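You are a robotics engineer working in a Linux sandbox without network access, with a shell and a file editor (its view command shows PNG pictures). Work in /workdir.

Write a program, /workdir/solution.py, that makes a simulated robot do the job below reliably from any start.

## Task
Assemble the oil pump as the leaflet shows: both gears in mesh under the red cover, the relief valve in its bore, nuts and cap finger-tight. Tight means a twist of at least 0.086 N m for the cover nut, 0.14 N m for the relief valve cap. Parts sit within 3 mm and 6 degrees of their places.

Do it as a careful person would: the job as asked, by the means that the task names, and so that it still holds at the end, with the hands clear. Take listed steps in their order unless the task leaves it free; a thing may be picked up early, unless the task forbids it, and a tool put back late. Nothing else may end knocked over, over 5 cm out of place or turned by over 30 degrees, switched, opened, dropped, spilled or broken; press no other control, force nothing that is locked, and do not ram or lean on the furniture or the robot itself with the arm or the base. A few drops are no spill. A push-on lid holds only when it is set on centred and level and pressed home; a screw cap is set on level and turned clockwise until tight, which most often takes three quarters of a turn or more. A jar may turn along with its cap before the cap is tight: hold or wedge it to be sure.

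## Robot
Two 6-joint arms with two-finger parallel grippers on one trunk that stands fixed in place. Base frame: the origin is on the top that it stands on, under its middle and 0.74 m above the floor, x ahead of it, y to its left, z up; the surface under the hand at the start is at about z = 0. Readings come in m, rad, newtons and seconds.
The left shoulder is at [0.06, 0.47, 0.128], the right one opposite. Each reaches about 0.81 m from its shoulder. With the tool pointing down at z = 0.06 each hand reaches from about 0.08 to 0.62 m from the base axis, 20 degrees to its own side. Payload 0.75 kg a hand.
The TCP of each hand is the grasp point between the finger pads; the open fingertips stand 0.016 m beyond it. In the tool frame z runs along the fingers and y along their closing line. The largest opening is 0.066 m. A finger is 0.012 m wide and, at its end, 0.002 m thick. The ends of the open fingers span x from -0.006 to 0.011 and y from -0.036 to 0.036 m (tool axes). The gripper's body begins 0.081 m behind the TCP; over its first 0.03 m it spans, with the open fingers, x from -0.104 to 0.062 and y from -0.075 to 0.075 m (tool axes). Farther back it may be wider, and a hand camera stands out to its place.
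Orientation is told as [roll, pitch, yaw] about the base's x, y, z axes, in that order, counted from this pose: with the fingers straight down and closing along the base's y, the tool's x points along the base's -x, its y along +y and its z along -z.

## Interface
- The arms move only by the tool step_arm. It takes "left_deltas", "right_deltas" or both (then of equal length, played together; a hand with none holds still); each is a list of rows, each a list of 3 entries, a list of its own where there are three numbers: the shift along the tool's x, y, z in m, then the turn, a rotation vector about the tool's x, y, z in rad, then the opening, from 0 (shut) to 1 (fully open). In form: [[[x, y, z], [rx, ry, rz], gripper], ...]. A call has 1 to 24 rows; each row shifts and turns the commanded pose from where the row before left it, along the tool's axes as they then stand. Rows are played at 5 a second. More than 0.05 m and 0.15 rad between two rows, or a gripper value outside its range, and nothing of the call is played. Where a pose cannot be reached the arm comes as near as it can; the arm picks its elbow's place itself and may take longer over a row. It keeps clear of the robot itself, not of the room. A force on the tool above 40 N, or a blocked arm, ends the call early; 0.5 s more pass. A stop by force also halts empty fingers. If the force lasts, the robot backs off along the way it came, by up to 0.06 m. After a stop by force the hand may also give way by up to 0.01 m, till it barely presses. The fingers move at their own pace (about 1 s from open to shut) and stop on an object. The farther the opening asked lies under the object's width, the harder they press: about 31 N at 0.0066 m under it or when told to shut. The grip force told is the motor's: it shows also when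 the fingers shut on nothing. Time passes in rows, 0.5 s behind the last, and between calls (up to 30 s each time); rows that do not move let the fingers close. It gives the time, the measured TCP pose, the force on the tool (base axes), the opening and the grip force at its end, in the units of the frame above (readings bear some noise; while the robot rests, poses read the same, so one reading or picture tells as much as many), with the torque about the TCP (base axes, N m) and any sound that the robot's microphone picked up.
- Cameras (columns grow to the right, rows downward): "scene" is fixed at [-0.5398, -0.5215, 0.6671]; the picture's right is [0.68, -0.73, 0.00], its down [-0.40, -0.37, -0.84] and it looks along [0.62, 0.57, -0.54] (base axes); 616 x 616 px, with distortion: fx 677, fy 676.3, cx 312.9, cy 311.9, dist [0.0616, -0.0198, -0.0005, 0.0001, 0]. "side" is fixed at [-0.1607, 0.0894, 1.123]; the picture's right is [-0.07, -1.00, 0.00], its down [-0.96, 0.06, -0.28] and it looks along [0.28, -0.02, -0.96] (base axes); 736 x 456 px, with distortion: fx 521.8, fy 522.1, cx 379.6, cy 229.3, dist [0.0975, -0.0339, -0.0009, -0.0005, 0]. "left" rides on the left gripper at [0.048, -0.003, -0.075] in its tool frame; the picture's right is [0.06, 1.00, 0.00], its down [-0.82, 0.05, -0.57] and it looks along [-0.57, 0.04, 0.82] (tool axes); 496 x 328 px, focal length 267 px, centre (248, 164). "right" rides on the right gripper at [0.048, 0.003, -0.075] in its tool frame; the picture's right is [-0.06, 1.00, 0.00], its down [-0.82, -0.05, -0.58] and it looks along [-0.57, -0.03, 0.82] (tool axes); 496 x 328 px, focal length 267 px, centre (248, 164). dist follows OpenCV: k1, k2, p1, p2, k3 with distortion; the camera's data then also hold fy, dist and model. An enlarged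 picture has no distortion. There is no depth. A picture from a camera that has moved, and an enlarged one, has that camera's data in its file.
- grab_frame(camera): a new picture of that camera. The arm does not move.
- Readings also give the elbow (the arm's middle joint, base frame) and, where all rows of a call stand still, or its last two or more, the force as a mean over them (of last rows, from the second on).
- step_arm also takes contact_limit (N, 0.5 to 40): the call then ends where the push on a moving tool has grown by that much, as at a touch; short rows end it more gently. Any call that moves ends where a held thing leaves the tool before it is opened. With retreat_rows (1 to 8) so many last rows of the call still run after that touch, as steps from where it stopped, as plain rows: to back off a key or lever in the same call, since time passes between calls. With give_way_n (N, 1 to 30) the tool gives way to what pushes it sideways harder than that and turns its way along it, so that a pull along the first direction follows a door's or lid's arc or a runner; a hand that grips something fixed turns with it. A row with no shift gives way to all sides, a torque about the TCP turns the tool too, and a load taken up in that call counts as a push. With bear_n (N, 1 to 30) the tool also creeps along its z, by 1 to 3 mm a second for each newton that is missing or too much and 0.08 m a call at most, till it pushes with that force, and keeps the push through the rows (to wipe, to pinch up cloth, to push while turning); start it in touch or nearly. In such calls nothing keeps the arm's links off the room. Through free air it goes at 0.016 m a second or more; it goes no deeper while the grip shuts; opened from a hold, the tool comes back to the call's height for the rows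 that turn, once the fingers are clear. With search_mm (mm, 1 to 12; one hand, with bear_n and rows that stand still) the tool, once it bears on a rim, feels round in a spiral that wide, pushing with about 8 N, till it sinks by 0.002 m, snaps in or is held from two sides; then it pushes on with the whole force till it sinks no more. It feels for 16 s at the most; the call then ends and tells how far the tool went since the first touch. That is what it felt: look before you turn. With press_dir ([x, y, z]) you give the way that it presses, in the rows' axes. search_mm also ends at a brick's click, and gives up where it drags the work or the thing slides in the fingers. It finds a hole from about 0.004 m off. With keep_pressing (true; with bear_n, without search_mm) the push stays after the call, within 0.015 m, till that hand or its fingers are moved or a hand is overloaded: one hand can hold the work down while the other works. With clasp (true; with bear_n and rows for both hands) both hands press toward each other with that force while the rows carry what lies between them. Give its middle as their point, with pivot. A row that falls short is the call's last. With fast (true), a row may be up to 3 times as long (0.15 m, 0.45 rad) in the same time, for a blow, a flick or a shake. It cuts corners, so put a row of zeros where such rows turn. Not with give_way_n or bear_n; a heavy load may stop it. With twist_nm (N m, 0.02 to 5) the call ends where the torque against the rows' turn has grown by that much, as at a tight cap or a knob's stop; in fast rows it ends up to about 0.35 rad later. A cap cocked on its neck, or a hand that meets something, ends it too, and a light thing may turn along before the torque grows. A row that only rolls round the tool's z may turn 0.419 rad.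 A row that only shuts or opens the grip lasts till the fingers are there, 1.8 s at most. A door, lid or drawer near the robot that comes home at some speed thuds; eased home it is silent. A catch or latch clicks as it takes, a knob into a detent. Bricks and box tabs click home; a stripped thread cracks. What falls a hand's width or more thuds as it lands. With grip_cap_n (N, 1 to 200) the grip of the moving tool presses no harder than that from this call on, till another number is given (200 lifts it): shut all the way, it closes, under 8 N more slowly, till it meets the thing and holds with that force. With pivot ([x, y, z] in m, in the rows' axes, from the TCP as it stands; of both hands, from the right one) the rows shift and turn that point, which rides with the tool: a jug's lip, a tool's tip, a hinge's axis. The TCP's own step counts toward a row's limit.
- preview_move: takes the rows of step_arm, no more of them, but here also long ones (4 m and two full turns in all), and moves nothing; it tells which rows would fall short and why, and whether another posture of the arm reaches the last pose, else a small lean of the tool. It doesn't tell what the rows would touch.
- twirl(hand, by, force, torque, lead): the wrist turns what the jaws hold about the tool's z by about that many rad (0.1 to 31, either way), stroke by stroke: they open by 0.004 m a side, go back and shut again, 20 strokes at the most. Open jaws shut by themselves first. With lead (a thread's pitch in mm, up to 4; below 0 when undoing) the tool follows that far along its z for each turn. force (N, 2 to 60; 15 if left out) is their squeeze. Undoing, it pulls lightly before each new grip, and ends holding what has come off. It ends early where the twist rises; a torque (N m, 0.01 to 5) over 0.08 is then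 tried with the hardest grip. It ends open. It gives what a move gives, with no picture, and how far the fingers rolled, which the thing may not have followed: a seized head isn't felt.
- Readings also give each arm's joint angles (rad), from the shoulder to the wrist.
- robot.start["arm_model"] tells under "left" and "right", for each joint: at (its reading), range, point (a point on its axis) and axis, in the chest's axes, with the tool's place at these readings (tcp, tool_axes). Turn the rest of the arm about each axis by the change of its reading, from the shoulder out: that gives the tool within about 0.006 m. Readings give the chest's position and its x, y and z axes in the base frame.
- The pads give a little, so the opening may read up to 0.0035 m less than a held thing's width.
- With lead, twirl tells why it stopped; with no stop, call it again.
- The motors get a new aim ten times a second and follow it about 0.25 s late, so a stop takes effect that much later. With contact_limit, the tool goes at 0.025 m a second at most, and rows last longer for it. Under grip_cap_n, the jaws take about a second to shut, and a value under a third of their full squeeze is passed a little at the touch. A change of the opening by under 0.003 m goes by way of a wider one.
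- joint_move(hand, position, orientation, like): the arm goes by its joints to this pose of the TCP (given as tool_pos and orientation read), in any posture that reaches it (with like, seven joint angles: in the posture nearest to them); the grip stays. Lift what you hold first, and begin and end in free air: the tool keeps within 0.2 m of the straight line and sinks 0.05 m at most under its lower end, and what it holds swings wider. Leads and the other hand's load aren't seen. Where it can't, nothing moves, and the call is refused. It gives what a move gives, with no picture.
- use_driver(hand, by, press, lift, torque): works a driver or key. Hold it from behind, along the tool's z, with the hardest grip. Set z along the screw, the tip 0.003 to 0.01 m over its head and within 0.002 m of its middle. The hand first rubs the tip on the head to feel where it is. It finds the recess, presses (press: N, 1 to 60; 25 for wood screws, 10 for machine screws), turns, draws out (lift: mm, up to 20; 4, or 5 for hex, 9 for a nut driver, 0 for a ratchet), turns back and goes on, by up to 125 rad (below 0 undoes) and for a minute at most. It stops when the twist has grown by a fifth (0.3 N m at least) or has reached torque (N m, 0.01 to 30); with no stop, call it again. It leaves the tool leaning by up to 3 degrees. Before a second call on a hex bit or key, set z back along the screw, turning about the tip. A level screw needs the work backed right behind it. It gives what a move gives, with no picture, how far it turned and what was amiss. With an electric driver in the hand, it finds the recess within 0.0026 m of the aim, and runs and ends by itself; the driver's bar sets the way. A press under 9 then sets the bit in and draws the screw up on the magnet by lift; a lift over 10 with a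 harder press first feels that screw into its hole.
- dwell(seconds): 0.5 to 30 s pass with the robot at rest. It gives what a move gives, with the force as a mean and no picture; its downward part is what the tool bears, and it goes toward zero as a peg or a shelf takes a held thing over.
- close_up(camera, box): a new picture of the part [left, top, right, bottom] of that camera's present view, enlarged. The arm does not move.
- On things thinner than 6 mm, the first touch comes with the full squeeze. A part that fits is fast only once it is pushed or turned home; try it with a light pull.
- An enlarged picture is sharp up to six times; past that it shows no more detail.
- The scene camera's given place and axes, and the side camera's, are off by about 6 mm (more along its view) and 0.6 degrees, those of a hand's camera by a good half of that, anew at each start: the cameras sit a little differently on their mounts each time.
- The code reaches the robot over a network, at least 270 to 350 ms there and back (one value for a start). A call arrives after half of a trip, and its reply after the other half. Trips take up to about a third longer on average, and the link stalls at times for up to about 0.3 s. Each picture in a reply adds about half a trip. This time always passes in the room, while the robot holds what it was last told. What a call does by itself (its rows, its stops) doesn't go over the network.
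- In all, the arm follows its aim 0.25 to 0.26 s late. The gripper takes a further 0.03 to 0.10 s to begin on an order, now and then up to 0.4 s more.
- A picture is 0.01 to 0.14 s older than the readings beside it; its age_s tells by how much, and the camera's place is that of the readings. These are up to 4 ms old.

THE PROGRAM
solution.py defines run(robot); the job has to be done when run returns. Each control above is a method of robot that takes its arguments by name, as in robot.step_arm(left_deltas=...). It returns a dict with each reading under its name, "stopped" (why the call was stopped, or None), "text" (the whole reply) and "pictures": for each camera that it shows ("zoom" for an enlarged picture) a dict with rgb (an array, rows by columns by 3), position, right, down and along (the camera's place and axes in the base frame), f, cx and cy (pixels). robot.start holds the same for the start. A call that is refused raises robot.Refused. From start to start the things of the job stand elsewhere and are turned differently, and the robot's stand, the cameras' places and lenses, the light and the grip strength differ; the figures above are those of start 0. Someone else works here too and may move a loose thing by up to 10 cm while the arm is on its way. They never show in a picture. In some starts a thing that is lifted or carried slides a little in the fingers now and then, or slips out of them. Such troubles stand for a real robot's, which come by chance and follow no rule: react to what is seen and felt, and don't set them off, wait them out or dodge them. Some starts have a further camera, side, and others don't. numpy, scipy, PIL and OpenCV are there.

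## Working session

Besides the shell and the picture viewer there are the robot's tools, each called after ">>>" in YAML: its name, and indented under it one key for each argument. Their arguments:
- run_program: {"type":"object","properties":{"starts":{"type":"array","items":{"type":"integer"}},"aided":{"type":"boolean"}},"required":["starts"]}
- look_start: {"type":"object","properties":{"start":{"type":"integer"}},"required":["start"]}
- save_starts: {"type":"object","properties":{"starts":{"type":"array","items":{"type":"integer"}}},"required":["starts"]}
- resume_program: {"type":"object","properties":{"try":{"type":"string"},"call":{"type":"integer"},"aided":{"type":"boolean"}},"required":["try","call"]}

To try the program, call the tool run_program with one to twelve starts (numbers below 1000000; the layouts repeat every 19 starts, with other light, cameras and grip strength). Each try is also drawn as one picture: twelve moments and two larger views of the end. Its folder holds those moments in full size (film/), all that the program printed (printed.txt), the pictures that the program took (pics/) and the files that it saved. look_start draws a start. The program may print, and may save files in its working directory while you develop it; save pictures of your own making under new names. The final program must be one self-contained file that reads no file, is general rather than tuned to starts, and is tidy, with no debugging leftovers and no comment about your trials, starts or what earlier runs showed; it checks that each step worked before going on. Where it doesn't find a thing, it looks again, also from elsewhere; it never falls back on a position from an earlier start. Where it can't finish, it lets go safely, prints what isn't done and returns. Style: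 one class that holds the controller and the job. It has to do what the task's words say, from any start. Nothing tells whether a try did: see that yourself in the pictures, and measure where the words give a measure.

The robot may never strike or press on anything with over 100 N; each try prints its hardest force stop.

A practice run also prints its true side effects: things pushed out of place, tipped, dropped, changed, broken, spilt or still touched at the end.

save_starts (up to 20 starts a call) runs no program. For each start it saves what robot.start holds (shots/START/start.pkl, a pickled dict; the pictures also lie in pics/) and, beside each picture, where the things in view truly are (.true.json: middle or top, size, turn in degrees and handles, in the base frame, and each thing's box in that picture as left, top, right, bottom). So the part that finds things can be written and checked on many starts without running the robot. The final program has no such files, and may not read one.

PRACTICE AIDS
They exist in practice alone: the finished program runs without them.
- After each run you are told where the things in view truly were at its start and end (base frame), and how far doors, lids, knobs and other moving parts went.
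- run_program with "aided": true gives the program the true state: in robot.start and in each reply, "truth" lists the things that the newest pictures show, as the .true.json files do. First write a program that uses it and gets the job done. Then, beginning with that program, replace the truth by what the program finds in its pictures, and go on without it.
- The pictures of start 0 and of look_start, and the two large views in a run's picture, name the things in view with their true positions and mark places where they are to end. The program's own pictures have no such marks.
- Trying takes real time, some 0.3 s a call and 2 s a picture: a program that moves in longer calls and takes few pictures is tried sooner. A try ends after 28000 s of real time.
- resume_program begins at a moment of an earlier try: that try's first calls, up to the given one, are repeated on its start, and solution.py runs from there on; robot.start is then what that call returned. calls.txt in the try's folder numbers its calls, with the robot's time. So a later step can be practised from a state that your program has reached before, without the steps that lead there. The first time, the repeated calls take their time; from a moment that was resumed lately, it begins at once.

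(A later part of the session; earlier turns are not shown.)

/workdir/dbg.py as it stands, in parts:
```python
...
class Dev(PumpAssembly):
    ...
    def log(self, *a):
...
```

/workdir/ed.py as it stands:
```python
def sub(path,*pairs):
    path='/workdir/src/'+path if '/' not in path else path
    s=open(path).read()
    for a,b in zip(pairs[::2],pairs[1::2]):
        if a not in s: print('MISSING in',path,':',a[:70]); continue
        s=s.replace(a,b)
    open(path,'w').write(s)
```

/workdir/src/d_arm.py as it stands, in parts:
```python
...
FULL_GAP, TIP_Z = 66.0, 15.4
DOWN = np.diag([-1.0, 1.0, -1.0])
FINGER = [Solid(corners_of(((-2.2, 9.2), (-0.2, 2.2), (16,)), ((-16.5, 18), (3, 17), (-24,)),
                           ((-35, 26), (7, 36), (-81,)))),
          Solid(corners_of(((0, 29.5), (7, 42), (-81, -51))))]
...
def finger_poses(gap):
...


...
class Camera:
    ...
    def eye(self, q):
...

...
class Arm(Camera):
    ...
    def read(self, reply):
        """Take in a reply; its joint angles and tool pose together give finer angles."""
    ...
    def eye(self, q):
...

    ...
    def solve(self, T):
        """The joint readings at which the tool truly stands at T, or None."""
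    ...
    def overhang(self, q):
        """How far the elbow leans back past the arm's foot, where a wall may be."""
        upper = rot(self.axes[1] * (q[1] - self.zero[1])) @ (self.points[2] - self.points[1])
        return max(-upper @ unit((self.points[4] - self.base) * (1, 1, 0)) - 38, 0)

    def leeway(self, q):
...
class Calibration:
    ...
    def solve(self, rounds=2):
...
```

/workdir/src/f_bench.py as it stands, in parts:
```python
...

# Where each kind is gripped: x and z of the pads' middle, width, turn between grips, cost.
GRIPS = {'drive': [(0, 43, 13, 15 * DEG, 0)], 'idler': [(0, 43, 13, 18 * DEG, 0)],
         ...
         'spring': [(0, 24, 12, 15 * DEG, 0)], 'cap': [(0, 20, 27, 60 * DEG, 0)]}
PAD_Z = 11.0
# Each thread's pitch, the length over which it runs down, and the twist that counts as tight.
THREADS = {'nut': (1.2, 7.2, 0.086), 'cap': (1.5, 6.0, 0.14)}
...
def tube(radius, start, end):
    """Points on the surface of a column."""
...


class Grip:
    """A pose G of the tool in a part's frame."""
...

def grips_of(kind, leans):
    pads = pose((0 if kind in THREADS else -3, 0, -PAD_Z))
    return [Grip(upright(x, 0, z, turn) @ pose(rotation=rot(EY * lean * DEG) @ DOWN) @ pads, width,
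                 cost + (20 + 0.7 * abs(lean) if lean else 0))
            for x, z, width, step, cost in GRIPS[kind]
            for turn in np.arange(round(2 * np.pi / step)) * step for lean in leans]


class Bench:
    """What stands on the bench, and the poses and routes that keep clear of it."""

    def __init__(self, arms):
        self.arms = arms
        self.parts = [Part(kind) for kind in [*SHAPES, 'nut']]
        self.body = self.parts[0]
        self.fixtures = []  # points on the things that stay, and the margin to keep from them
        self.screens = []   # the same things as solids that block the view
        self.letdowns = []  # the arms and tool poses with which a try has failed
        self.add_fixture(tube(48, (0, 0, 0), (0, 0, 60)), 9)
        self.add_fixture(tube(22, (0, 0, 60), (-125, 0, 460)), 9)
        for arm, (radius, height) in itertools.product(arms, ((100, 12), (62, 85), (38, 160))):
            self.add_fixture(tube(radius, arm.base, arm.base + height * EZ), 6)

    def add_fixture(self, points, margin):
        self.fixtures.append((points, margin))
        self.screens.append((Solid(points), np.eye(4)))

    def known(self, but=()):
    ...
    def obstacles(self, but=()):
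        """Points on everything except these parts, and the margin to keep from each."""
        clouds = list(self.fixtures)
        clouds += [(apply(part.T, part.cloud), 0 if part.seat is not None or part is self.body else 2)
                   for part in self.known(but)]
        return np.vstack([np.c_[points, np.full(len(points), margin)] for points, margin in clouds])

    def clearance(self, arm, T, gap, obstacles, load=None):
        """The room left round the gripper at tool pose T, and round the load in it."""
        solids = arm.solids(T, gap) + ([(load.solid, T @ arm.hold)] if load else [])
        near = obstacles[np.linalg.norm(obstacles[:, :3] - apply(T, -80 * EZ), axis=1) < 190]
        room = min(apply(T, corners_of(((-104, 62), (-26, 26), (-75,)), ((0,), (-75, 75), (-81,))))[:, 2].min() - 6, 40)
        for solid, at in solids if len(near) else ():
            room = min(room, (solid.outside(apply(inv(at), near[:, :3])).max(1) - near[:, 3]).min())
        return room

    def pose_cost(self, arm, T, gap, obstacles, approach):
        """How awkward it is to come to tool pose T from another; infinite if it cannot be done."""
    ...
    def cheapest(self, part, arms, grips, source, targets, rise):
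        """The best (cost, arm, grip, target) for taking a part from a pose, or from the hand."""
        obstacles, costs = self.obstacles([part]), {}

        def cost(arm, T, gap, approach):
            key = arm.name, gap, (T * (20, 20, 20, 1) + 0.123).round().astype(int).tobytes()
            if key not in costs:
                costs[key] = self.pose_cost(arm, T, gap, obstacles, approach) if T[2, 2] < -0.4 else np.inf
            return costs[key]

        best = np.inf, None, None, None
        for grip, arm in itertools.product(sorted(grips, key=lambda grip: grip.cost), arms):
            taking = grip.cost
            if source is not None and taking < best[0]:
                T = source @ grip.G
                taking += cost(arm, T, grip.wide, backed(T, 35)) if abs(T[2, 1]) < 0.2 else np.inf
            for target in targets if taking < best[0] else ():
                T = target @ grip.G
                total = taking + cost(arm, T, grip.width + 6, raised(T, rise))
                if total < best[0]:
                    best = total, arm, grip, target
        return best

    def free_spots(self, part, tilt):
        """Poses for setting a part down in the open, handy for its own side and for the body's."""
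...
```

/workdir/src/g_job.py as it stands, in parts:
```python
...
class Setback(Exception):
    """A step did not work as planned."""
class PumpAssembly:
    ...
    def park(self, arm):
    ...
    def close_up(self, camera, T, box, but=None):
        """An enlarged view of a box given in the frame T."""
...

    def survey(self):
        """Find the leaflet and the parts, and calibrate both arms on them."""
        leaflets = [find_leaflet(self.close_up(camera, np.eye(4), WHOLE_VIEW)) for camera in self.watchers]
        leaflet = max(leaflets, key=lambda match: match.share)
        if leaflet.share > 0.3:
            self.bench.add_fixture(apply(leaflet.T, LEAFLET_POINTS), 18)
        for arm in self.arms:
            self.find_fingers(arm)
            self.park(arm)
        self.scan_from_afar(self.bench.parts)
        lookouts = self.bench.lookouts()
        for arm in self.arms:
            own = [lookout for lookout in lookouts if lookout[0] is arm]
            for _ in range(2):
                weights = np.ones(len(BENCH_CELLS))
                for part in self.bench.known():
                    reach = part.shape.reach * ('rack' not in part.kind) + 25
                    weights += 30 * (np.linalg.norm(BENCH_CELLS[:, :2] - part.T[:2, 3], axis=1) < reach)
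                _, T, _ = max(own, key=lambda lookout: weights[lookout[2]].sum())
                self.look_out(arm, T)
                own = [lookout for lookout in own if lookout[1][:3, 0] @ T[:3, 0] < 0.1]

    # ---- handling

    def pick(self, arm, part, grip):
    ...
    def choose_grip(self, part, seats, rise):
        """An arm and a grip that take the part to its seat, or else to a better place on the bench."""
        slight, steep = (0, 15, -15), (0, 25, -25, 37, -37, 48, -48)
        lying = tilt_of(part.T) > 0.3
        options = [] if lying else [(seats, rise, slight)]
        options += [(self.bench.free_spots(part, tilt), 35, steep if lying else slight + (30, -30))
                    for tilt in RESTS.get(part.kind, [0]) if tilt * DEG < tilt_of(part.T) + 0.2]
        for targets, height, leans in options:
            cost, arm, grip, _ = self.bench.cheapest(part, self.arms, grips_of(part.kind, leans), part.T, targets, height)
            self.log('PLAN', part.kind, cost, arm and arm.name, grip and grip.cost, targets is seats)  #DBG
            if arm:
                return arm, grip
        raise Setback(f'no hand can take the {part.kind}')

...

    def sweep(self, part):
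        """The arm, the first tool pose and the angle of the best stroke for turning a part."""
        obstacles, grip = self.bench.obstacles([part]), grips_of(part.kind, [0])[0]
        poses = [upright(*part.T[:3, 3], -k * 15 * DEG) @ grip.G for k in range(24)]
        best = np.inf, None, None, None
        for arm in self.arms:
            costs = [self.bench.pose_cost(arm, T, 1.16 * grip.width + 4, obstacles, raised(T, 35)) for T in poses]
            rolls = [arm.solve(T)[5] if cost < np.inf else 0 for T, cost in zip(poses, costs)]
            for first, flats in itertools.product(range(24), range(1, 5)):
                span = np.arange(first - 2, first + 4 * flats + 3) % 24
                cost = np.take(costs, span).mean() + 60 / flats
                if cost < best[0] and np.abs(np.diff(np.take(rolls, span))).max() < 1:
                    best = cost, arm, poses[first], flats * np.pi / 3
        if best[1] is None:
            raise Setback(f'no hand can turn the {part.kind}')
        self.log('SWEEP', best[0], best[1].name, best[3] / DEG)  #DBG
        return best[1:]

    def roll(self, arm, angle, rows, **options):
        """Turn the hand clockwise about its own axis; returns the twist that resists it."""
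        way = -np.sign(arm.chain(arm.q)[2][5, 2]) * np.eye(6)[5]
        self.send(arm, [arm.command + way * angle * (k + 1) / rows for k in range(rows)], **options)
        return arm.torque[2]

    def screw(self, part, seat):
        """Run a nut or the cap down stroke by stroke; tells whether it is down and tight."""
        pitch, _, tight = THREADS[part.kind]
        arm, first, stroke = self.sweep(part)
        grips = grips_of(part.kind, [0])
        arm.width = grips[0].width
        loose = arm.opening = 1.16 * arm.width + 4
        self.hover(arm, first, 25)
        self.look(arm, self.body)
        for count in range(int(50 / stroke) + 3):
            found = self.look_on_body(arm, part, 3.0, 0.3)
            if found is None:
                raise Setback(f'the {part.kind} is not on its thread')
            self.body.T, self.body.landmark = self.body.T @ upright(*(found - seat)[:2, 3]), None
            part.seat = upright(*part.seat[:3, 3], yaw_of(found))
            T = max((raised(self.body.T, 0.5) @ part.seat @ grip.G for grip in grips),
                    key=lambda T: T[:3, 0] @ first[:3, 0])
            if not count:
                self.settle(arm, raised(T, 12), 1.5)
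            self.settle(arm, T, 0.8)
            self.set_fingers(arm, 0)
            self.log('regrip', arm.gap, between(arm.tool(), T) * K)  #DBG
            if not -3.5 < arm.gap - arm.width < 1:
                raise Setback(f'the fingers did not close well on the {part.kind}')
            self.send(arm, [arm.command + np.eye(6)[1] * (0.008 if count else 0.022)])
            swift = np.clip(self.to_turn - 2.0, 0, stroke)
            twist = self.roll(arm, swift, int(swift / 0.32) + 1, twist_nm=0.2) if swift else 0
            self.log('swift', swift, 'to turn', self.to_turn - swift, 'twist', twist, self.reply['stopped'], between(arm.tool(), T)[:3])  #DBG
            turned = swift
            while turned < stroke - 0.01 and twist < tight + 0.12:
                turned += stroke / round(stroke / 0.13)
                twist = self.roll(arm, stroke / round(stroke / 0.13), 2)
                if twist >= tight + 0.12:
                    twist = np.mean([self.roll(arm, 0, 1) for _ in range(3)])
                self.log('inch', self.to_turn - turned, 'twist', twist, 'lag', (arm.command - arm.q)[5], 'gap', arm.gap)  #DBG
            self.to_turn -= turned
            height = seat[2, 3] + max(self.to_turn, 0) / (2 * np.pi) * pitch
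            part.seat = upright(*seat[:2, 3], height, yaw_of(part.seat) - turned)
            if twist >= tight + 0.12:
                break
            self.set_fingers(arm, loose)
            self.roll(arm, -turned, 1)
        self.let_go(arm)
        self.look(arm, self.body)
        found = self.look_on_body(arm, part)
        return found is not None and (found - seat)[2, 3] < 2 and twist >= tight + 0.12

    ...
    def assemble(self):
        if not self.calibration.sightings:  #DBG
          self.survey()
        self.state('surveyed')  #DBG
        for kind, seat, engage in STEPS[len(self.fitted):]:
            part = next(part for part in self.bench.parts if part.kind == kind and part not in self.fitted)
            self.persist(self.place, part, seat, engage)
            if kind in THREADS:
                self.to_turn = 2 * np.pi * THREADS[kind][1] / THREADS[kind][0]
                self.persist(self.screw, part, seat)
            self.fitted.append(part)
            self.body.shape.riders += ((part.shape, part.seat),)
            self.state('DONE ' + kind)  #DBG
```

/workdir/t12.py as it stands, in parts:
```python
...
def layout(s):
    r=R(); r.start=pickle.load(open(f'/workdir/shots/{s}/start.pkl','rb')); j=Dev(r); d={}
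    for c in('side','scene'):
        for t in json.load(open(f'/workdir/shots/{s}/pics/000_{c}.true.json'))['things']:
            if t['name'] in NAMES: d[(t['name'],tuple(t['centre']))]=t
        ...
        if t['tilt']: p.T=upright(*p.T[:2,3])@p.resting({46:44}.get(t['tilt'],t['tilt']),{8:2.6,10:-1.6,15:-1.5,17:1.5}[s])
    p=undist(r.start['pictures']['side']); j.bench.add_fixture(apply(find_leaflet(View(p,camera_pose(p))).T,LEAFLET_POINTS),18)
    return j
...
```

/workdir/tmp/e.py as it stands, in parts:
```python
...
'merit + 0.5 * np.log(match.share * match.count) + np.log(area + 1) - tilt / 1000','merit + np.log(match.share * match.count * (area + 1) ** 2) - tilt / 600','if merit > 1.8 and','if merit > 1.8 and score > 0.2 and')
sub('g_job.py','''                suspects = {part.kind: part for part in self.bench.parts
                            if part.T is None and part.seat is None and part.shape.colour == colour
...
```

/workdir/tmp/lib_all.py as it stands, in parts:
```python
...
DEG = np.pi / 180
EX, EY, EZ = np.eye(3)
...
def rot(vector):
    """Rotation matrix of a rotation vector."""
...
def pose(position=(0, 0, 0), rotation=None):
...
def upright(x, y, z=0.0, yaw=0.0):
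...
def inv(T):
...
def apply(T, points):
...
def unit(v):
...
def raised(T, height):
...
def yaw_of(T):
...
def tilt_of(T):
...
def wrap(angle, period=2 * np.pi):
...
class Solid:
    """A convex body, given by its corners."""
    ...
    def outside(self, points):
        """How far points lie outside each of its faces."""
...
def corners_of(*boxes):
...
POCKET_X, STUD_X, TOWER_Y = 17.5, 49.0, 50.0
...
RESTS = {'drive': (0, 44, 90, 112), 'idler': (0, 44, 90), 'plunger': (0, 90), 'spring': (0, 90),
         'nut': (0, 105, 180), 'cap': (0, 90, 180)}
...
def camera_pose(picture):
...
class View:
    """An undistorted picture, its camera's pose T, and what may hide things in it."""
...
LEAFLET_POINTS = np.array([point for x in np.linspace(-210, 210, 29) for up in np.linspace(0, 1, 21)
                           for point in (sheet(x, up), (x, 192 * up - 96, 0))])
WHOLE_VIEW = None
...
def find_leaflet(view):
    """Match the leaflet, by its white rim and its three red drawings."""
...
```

View /workdir/tmp/m.png

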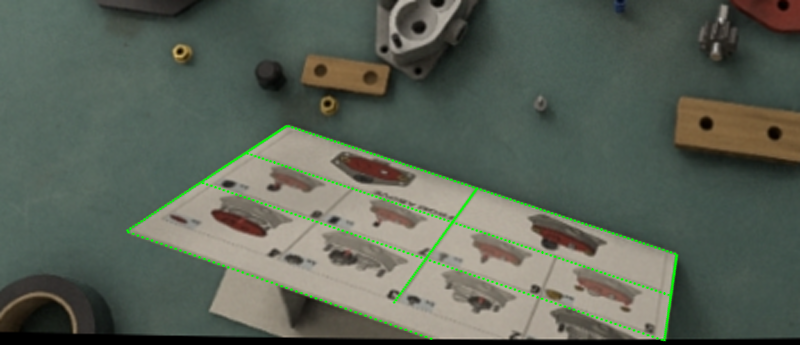

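```bash
cd /workdir && python3 - <<'E'
from ed import sub
s=open('src/f_bench.py').read()
a=s.index('# Where each kind is gripped'); b=s.index('PAD_Z = 11.0')
s=s[:a]+'''# Where each kind can be gripped: x and z of the pads' middle, width, turn between grips, cost.
GEAR_GRIPS = [(0, 43, 13, 18, 0), (0, 25, 41, 36, 40), (0, 7, 13, 18, 50)]
GRIPS = {'drive': GEAR_GRIPS, 'idler': GEAR_GRIPS,
         'cover': [(2, 8, 56.5, 180, 0), (POCKET_X, 20.5, 22, 15, 25)],
         'nut': [(0, 8, 14, 10, 0), (0, 1, 19, 15, 45)],
         'plunger': [(0, 32.5, 6.4, 15, 0), (0, 9, 13.6, 15, 30)],
         'spring': [(0, 24, 12, 15, 0), (0, 14, 12, 15, 30)],
         'cap': [(0, 20, 27, 10, 0), (0, 6, 27, 30, 30)]}
'''+s[b:]
a=s.index('def grips_of'); b=s.index('class Bench')
s=s[:a]+'''def grips_of(part, leans, dearest=np.inf):
    """The grips, leaning by these degrees, in which the fingers touch with their pads alone."""
    pads, grips = pose((0 if part.kind in THREADS else -3, 0, -PAD_Z)), []
    for x, z, across, step, cost in GRIPS[part.kind]:
        for turn, lean in itertools.product(range(0, 360, step), leans):
            skew = abs(wrap(turn, 60)) if part.kind in THREADS and z > 2 else 0
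            width = across * np.cos((30 - skew) * DEG) / np.cos(30 * DEG)
            G = upright(x, 0, z, turn * DEG) @ pose(rotation=rot(EY * lean * DEG) @ DOWN) @ pads
            inside = (FINGER[0].outside(apply(inv(G @ side), part.cloud)).max(1).min() < 0
                      for side in finger_poses(width + 1))
            if cost + 40 * bool(skew) <= dearest and not any(inside):
                grips.append(Grip(G, width, cost + 40 * bool(skew) + 20 * bool(lean) + 0.5 * abs(lean)))
    return grips


'''+s[b:]
open('src/f_bench.py','w').write(s)
sub('f_bench.py',
'''        self.fixtures = []  # points on the things that stay, and the margin to keep from them
        self.screens = []   # the same things as solids that block the view
''','''        self.fixtures = {}  # points on the things that stay, and the margin to keep from them
        self.screens = []   # the same things as solids that block the view
''',
'''        self.add_fixture(tube(48, (0, 0, 0), (0, 0, 60)), 9)
        self.add_fixture(tube(22, (0, 0, 60), (-125, 0, 460)), 9)
''','''        self.set_fixture('foot', tube(48, (0, 0, 0), (0, 0, 60)), 7)
        self.set_fixture('trunk', tube(22, (0, 0, 60), (-125, 0, 460)), 7)
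''',
"self.add_fixture(tube(radius, arm.base, arm.base + height * EZ), 6)","self.set_fixture((arm.name, radius), tube(radius, arm.base, arm.base + height * EZ), 6)",
'''    def add_fixture(self, points, margin):
        self.fixtures.append((points, margin))
        self.screens.append((Solid(points), np.eye(4)))
''','''    def set_fixture(self, name, points, margin):
        self.fixtures[name] = points, margin
        self.screens = [(Solid(corners), np.eye(4)) for corners, _ in self.fixtures.values()]
''',
"clouds = list(self.fixtures)","clouds = list(self.fixtures.values())",
'''        for solid, at in solids if len(near) else ():''','''        tips = apply(T, corners_of(((-1.5, 8.6), (-gap / 2 - 2, gap / 2 + 2), (TIP_Z,))))[:, 2].min()
        room = min(room, 5 * tips)
        for solid, at in solids if len(near) else ():''',
"if abs(T[2, 1]) < 0.2 else np.inf","+ 40 * abs(T[2, 1]) if abs(T[2, 1]) < 0.7 else np.inf")
sub('d_arm.py','''        """How far the elbow leans back past the arm's foot, where a wall may be."""
        upper = rot(self.axes[1] * (q[1] - self.zero[1])) @ (self.points[2] - self.points[1])
        return max(-upper @ unit((self.points[4] - self.base) * (1, 1, 0)) - 38, 0)
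''','''        """How far the elbow leans out over the bench's end, where a wall may be."""
        turned = rot(self.axes[0] * (q[0] - self.zero[0])) @ rot(self.axes[1] * (q[1] - self.zero[1]))
        return max((turned @ (self.points[2] - self.points[1]))[1] * np.sign(self.base[1]) - 38, 0)
''')
s=open('src/g_job.py').read()
a=s.index('    def sweep'); b=s.index('    def roll')
s=s[:a]+'''    def sweep(self, part):
        """The arm, the first tool pose and the angle of the best stroke for turning a part."""
        obstacles, grip = self.bench.obstacles([part]), grips_of(part, [0], 0)[0]
        poses = [upright(*part.T[:3, 3], -k * 6 * DEG) @ grip.G for k in range(60)]
        best = np.inf, None, None, None
        for arm in self.arms:
            costs = [self.bench.pose_cost(arm, T, 1.16 * grip.width + 4, obstacles, raised(T, 35)) for T in poses]
            rolls = [arm.solve(T)[5] if cost < np.inf else 0 for T, cost in zip(poses, costs)]
            for first, flats in itertools.product(range(60), range(1, 6)):
                span = np.arange(first - 1, first + 10 * flats + 1) % 60
                cost = np.take(costs, span).mean() + 0.2 * np.take(costs, span).max() + 80 / flats
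                if cost < best[0] and np.abs(np.diff(np.take(rolls, span))).max() < 1:
                    best = cost, arm, poses[first], flats * np.pi / 3
        if best[1] is None:
            raise Setback(f'no hand can turn the {part.kind}')
        self.log('SWEEP', best[0], best[1].name, best[3] / DEG)  #DBG
        return best[1:]

'''+s[b:]
open('src/g_job.py','w').write(s)
sub('g_job.py',
'''        leaflets = [find_leaflet(self.close_up(camera, np.eye(4), WHOLE_VIEW)) for camera in self.watchers]
        leaflet = max(leaflets, key=lambda match: match.share)
        if leaflet.share > 0.3:
            self.bench.add_fixture(apply(leaflet.T, LEAFLET_POINTS), 18)
''','''        self.place_leaflet(25)
''',
'''                own = [lookout for lookout in own if lookout[1][:3, 0] @ T[:3, 0] < 0.1]
''','''                own = [lookout for lookout in own if lookout[1][:3, 0] @ T[:3, 0] < 0.1]
        self.park(self.arms[-1])
        self.place_leaflet(7)
''',
'''    def survey(self):''','''    def place_leaflet(self, margin):
        """Find the leaflet's stand, which the hands have to keep clear of by this margin."""
        for camera in self.watchers:
            match = find_leaflet(self.close_up(camera, np.eye(4), WHOLE_VIEW))
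            self.log('LEAFLET', camera.name, match.share, match.T[:3, 3], yaw_of(match.T) / DEG)  #DBG
            if match.share > 0.45:
                self.bench.set_fixture('leaflet', apply(match.T, LEAFLET_POINTS), margin)
                return

    def survey(self):''',
'''        slight, steep = (0, 15, -15), (0, 25, -25, 37, -37, 48, -48)
        lying = tilt_of(part.T) > 0.3
        options = [] if lying else [(seats, rise, slight)]
        options += [(self.bench.free_spots(part, tilt), 35, steep if lying else slight + (30, -30))
                    for tilt in RESTS.get(part.kind, [0]) if tilt * DEG < tilt_of(part.T) + 0.2]
        for targets, height, leans in options:
            cost, arm, grip, _ = self.bench.cheapest(part, self.arms, grips_of(part.kind, leans), part.T, targets, height)
''','''        lying = round(tilt_of(part.T) / DEG)
        any_grip = grips_of(part, [lean for lean in range(-180, 180, 12) if abs(abs(lean) - lying) < 62])
        options = [(seats, rise, grips_of(part, (0, 15, -15), 25))]
        options += [(self.bench.free_spots(part, tilt), 35, any_grip)
                    for tilt in RESTS.get(part.kind, [0]) if tilt < lying + 12]
        for targets, height, grips in options:
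            cost, arm, grip, _ = self.bench.cheapest(part, self.arms, grips, part.T, targets, height)
''',
'''        arm, first, stroke = self.sweep(part)
        grips = grips_of(part.kind, [0])
''','''        arm, first, whole = self.sweep(part)
        self.attempt, grips = (arm, first), grips_of(part, [0], 0)
''',
"range(int(50 / stroke) + 3)","range(int(50 / whole) + 3)",
'''            T = max((raised(self.body.T, 0.5) @ part.seat @ grip.G for grip in grips),
                    key=lambda T: T[:3, 0] @ first[:3, 0])
''','''            late, T = min((((yaw_of(first) - yaw_of(T) + 0.1) % (2 * np.pi) - 0.1, T) for T in
                           (raised(self.body.T, 0.5) @ part.seat @ grip.G for grip in grips)),
                          key=lambda option: option[0])
            stroke = whole - late + 0.06
''',
'''                turned += stroke / round(stroke / 0.13)
                twist = self.roll(arm, stroke / round(stroke / 0.13), 2)
''','''                step = min(0.13, stroke - turned)
                turned += step
                twist = self.roll(arm, step, 2)
''',
"self.roll(arm, -turned, 1)","self.roll(arm, -whole, 1)",
"            if kind in THREADS:\n                self.to_turn","            if kind in THREADS and not getattr(self, 'skip', 0):\n                self.to_turn")
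sub('/workdir/t12.py',"j.bench.add_fixture(apply(find_leaflet(View(p,camera_pose(p))).T,LEAFLET_POINTS),18)","j.bench.set_fixture('leaflet',apply(find_leaflet(View(p,camera_pose(p))).T,LEAFLET_POINTS),7)")
E
(python3 t12.py 0 > tmp/p0.txt 2>&1 & python3 t12.py 1 > tmp/p1.txt 2>&1; wait); sort -n tmp/p0.txt tmp/p1.txt | cut -c1-230
```

```text
0 3 dri:L(7,17) idl:L(7,9) cov:L(13,21) nut:R(10,13)l300 nut:R(11,10)r300 plu:R/15(17,13) spr:R(7,3) cap:R(7,3)r300
1 7 dri:L>240,40,0>R/15(11,5) idl:L>240,39,0>R/15(12,7) cov:R/15(10,38) nut:R/15(11,14)r300 nut:R/15(15,13)r300 plu:R/15(8,128) spr:R/15(7,118) cap:R/15(7,135) FAIL no hand can turn the cap
2 3 dri:R(7,6) idl:L(7,6) cov:L(12,18) nut:R(13,19)l300 nut:R(10,10)r300 plu:R(7,9) spr:R(7,3) cap:R(9,2)r300
3 5 dri:R(15,6) idl:L>120,0,0>R(7,7) cov:L>80,100,0>R/15(22,20) nut:R/36>220,-239,0>R(10,12)r300 nut:R/15(16,10)r300 plu:R(8,8) spr:R(7,2) cap:R(13,9)r300
4 6 dri:R/15(18,5) idl:L>180,40,0>R/15(9,4) cov:L>240,120,0>R/15(28,44) nut:R/15(12,11)r300 nut:R(11,12)r300 plu:R/15(10,12) spr:R/15(7,3) cap:R/15(7,11)r300
5 3 dri:L(7,6) idl:L(7,7) cov:L(10,17) nut:R(10,12)l300 nut:R/15(27,20)l300 plu:R(7,13) spr:R(10,7) cap:R(7,7)l300
6 3 dri:R(14,5) idl:R(19,8) cov:L/15(19,26) nut:R/15(11,13)r300 nut:R(10,10)r300 plu:R(11,9) spr:R(7,3) cap:R(7,3)r300
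7 3 dri:L(11,5) idl:L(7,8) cov:L/15(7,9) nut:R(10,17)l300 nut:L(14,10)l300 plu:R/15(8,25) spr:L(15,3) cap:L/15(14,5)l300
8 3 dri:R(20,7) idl:R(7,6) cov:R(10,21) nut:L(10,17)l120 nut:L(14,12)l300 plu:R(13,8) spr:L(7,12) cap:L(7,12)r300
9 5 dri:L>119,20,0>R(9,6) idl:R/15(14,9) cov:L/12>140,60,0>R(21,16) nut:R(10,11)r300 nut:R(10,11)r300 plu:R(7,11) spr:R/15(7,3) cap:R(7,5)r300
10 4 dri:L/60>220,179,0>L(7,5) idl:L(7,8) cov:L(12,15) nut:R(17,10)r300 nut:R/15(11,21)l300 plu:R/15(7,19) spr:R(7,14) cap:R/15(46,7)l300
11 3 dri:L/15(7,14) idl:R(12,6) cov:L/15(7,15) nut:R(10,10)r300 nut:R(11,12)r300 plu:R(18,8) spr:R/15(7,1) cap:R(7,2)r300
12 3 dri:L(7,9) idl:L(7,9) cov:L/15(7,11) nut:R(10,16)l300 nut:R(11,11)r300 plu:L(7,8) spr:R(14,11) cap:R(7,11)l300
13 3 dri:R(11,5) idl:L/15(7,15) cov:L/15(13,28) nut:R(12,13)r300 nut:R(29,10)r300 plu:R/15(7,13) spr:R(7,3) cap:R(7,3)r300
14 3 dri:R(9,7) idl:R(17,5) cov:L/15(39,27) nut:R/15(11,9)r300 nut:R(11,12)r300 plu:R(7,10) spr:R/15(7,2) cap:R(7,4)r300
15 3 dri:L/60>240,199,0>L(7,6) idl:L(7,7) cov:L/15(13,17) nut:L(12,12)l300 nut:L(26,10)l300 plu:L(15,10) spr:R/15(7,15) cap:R/15(9,15)l300
16 3 dri:R(7,6) idl:R(11,6) cov:R(11,17) nut:L(10,17)r180 nut:L(10,21)r300 plu:R/15(15,12) spr:L/15(21,10) cap:L/15(7,10)r300
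17 6 dri:L/60>207,38,44>L>240,39,0>R(16,6) idl:L>160,39,0>R(13,7) cov:L>220,60,0>R(22,16) nut:R(29,11)r300 nut:R(24,11)r300 plu:R(7,8) spr:R(19,2) cap:R(10,2)r300
18 3 dri:L(9,7) idl:L(9,5) cov:L/15(26,33) nut:R>120,0,0>L(11,10)l300 nut:R/15(11,25)l300 plu:L/15(16,12) spr:R/15(7,18) cap:R/15(29,26)l300
```

```bash
cd /workdir && python3 - <<'E'
from t12 import *
for s in range(19):
    j=layout(s); P=apply(j.body.T,[(STUD_X,0,0),(-STUD_X,0,0),(0,TOWER_Y,0)])[:,:2]
    lf=j.bench.fixtures['leaflet'][0]
    print(s,j.body.T[:2,3].round(),'base',np.min([np.linalg.norm(P-a.base[:2],axis=1) for a in j.arms],0).round(),'trunk',np.linalg.norm(P,axis=1).round(),'leaf',cKDTree(lf[:,:2]).query(P)[0].round())
E
```

```text
0 [160. -43.] base [473. 395. 420.] trunk [150. 193. 123.] leaf [165. 132. 196.]
1 [  43. -289.] base [184. 193. 132.] trunk [298. 294. 342.] leaf [318. 222. 283.]
2 [214.  -6.] base [452. 453. 456.] trunk [197. 239. 170.] leaf [153. 109. 176.]
3 [ 100. -188.] base [308. 268. 240.] trunk [172. 257. 242.] leaf [322. 250. 320.]
4 [ 150. -278.] base [190. 243. 173.] trunk [302. 336. 363.] leaf [256. 192. 261.]
5 [172.  50.] base [464. 410. 478.] trunk [140. 223. 210.] leaf [199. 132. 129.]
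6 [ 144. -113.] base [415. 319. 359.] trunk [158. 217. 147.] leaf [209. 221. 265.]
7 [113. 107.] base [416. 318. 372.] trunk [131. 189. 197.] leaf [215. 231. 173.]
8 [132.  -2.] base [466. 484. 425.] trunk [ 83. 181. 145.] leaf [162. 260. 209.]
9 [  55. -176.] base [310. 285. 343.] trunk [192. 190. 135.] leaf [225. 317. 289.]
10 [161.  51.] base [480. 383. 440.] trunk [166. 185. 218.] leaf [127. 136.  82.]
11 [199. -86.] base [379. 441. 371.] trunk [184. 255. 253.] leaf [171.  88. 102.]
12 [195.  -6.] base [501. 462. 445.] trunk [243. 148. 190.] leaf [112. 207. 170.]
13 [ 235. -102.] base [455. 360. 398.] trunk [251. 271. 208.] leaf [ 87.  99. 143.]
14 [ 133. -113.] base [323. 408. 392.] trunk [218. 135. 205.] leaf [152. 183. 120.]
15 [130. 143.] base [369. 304. 373.] trunk [144. 242. 204.] leaf [241. 180. 171.]
16 [148. -52.] base [425. 435. 378.] trunk [110. 205. 175.] leaf [162. 259. 207.]
17 [ 126. -150.] base [340. 319. 278.] trunk [154. 241. 223.] leaf [200. 104. 164.]
18 [247. 106.] base [370. 451. 384.] trunk [297. 248. 227.] leaf [ 72.  82. 127.]
```

```bash
cd /workdir && ls && wc -l src/*.py dbg.py exp9.py mk.sh && cat mk.sh exp9.py dbg.py lg.sh
```

```text
__pycache__
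dbg.py
dev.py
ed.py
exp1.py
exp10.py
exp2.py
exp3.py
exp4.py
exp5.py
exp6.py
exp7.py
exp8.py
exp9.py
fake.py
fric.py
hs.py
layouts.txt
lg.sh
mk.sh
mont.py
mv.py
pics
plot.py
rect.py
runs
shots
solution.py
src
start0
t1.py
t10.py
t11.py
t12.py
t13.py
t14.py
t15.py
t2.py
t3.py
t4.py
t5.py
t6.py
t7.py
t8.py
t9.py
tmp
  110 src/a_geom.py
  282 src/b_shapes.py
  190 src/c_view.py
  285 src/d_arm.py
  129 src/e_find.py
  224 src/f_bench.py
  618 src/g_job.py
   42 dbg.py
    8 exp9.py
    1 mk.sh
 1889 total
cat src/[a-y]_*.py dbg.py $1 > solution.py; python3 -m py_compile solution.py
def run(robot):
    j=Dev(robot)
    try:
        j.assemble()
        for a in j.arms: j.park(a)
        print('finished')
    except Exception as e: print(repr(e)); j.log(traceback.format_exc())
    j.state('end')
import pickle, time, traceback, types, sys, gzip
np.set_printoptions(precision=2, suppress=True, linewidth=200)
K = np.array([1, 1, 1, 57.3, 57.3, 57.3])
NAMES={'oil pump body':'body','drive gear':'drive','idler gear':'idler','pump cover':'cover','cover nut':'nut','relief plunger':'plunger','relief spring':'spring','relief valve cap':'cap'}
def true_pose(t):
    k=NAMES[t['name']]; c=np.array(t['centre'])*1000
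    T=upright(c[0],c[1],t['foot_top_z'][0]*1000,t['yaw']*DEG)
    if k=='body': T=T@pose((0,-11.5,0))
    return T
class Dev(PumpAssembly):
    def __init__(self, robot):
        self.reply = robot.start; self.moves = []; self.n = 0; self.t0 = time.time(); self.lf = open('log.txt', 'w'); self.last = set(); self.calls = 0
        super().__init__(robot)
    def order(self, *a, **k):
        self.calls += 1
        return super().order(*a, **k)
    def log(self, *a):
        print('%d:%.0f/%.0f' % (self.calls, self.reply['time_s'], time.time() - self.t0), *[round(float(x), 3) if isinstance(x, (float, np.floating)) else x for x in a], file=self.lf, flush=True)
    def note(self, reply):
        self.calls += 1
        for t in reply.get('truth') or ():
            key = t['name'], tuple(t['centre']), t.get('yaw'), t.get('tilt')
            if key not in self.last and t['name'] in NAMES:
                self.last.add(key); self.log('    TRUE', NAMES[t['name']], true_pose(t)[:3, 3], t['yaw'], t['tilt'])
    def show(self, name, view, part, match):
        self.n += 1
        T = match.T if name.startswith(('lost', 'onbody')) else part.T
        self.log('#%d' % self.n, name, 'share', match.share, match.count, 'T', T[:3, 3], 'yaw %.1f tilt %.1f' % (yaw_of(T) / DEG, tilt_of(T) / DEG), 'lm', part.landmark)
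        im = view.rgb[:, :, ::-1].copy()
        for u, v in view.outline(part.shape, T)[2][::2]: im[int(round(v)), int(round(u))] = (0, 255, 0)
        cv2.imwrite('v%03d_%s.jpg' % (self.n, name.replace(' ', '')), im)
    def state(self, tag):
        self.log('STATE', tag, 'cpu', time.process_time())
        for a in self.arms: self.log(a.name, a.errors[:6] * K, a.errors[6:] / DEG, a.trim[1] * 1e3, a.trim[-1] * 1e3)
        pickle.dump(self.moves, open('moves.pkl', 'wb'))
        mod = types.ModuleType(Arm.__module__); mod.__dict__.update(globals()); sys.modules[Arm.__module__] = mod
        with gzip.open('state_%d.pkl.gz' % self.calls, 'wb', 1) as f: pickle.dump({k: v for k, v in self.__dict__.items() if k not in ('robot', 'lf')}, f)
    @classmethod
    def load(cls, robot, path):
        mod = types.ModuleType(Arm.__module__); mod.__dict__.update(globals()); sys.modules[Arm.__module__] = sys.modules['<run_path>'] = mod
        j = cls.__new__(cls); j.__dict__.update(pickle.load(gzip.open(path))); j.robot = robot; j.lf = open('log.txt', 'w'); j.t0 = time.time()
        return j
# compact view of a log
grep -v " lower \| settle \| travel \|hold change\|found by\| left \[\| right \[\|TRUE\| inch \|#[0-9]* \(look\|held\|found\|onbody\)" $1/log.txt | cut -c1-${2:-130}
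```

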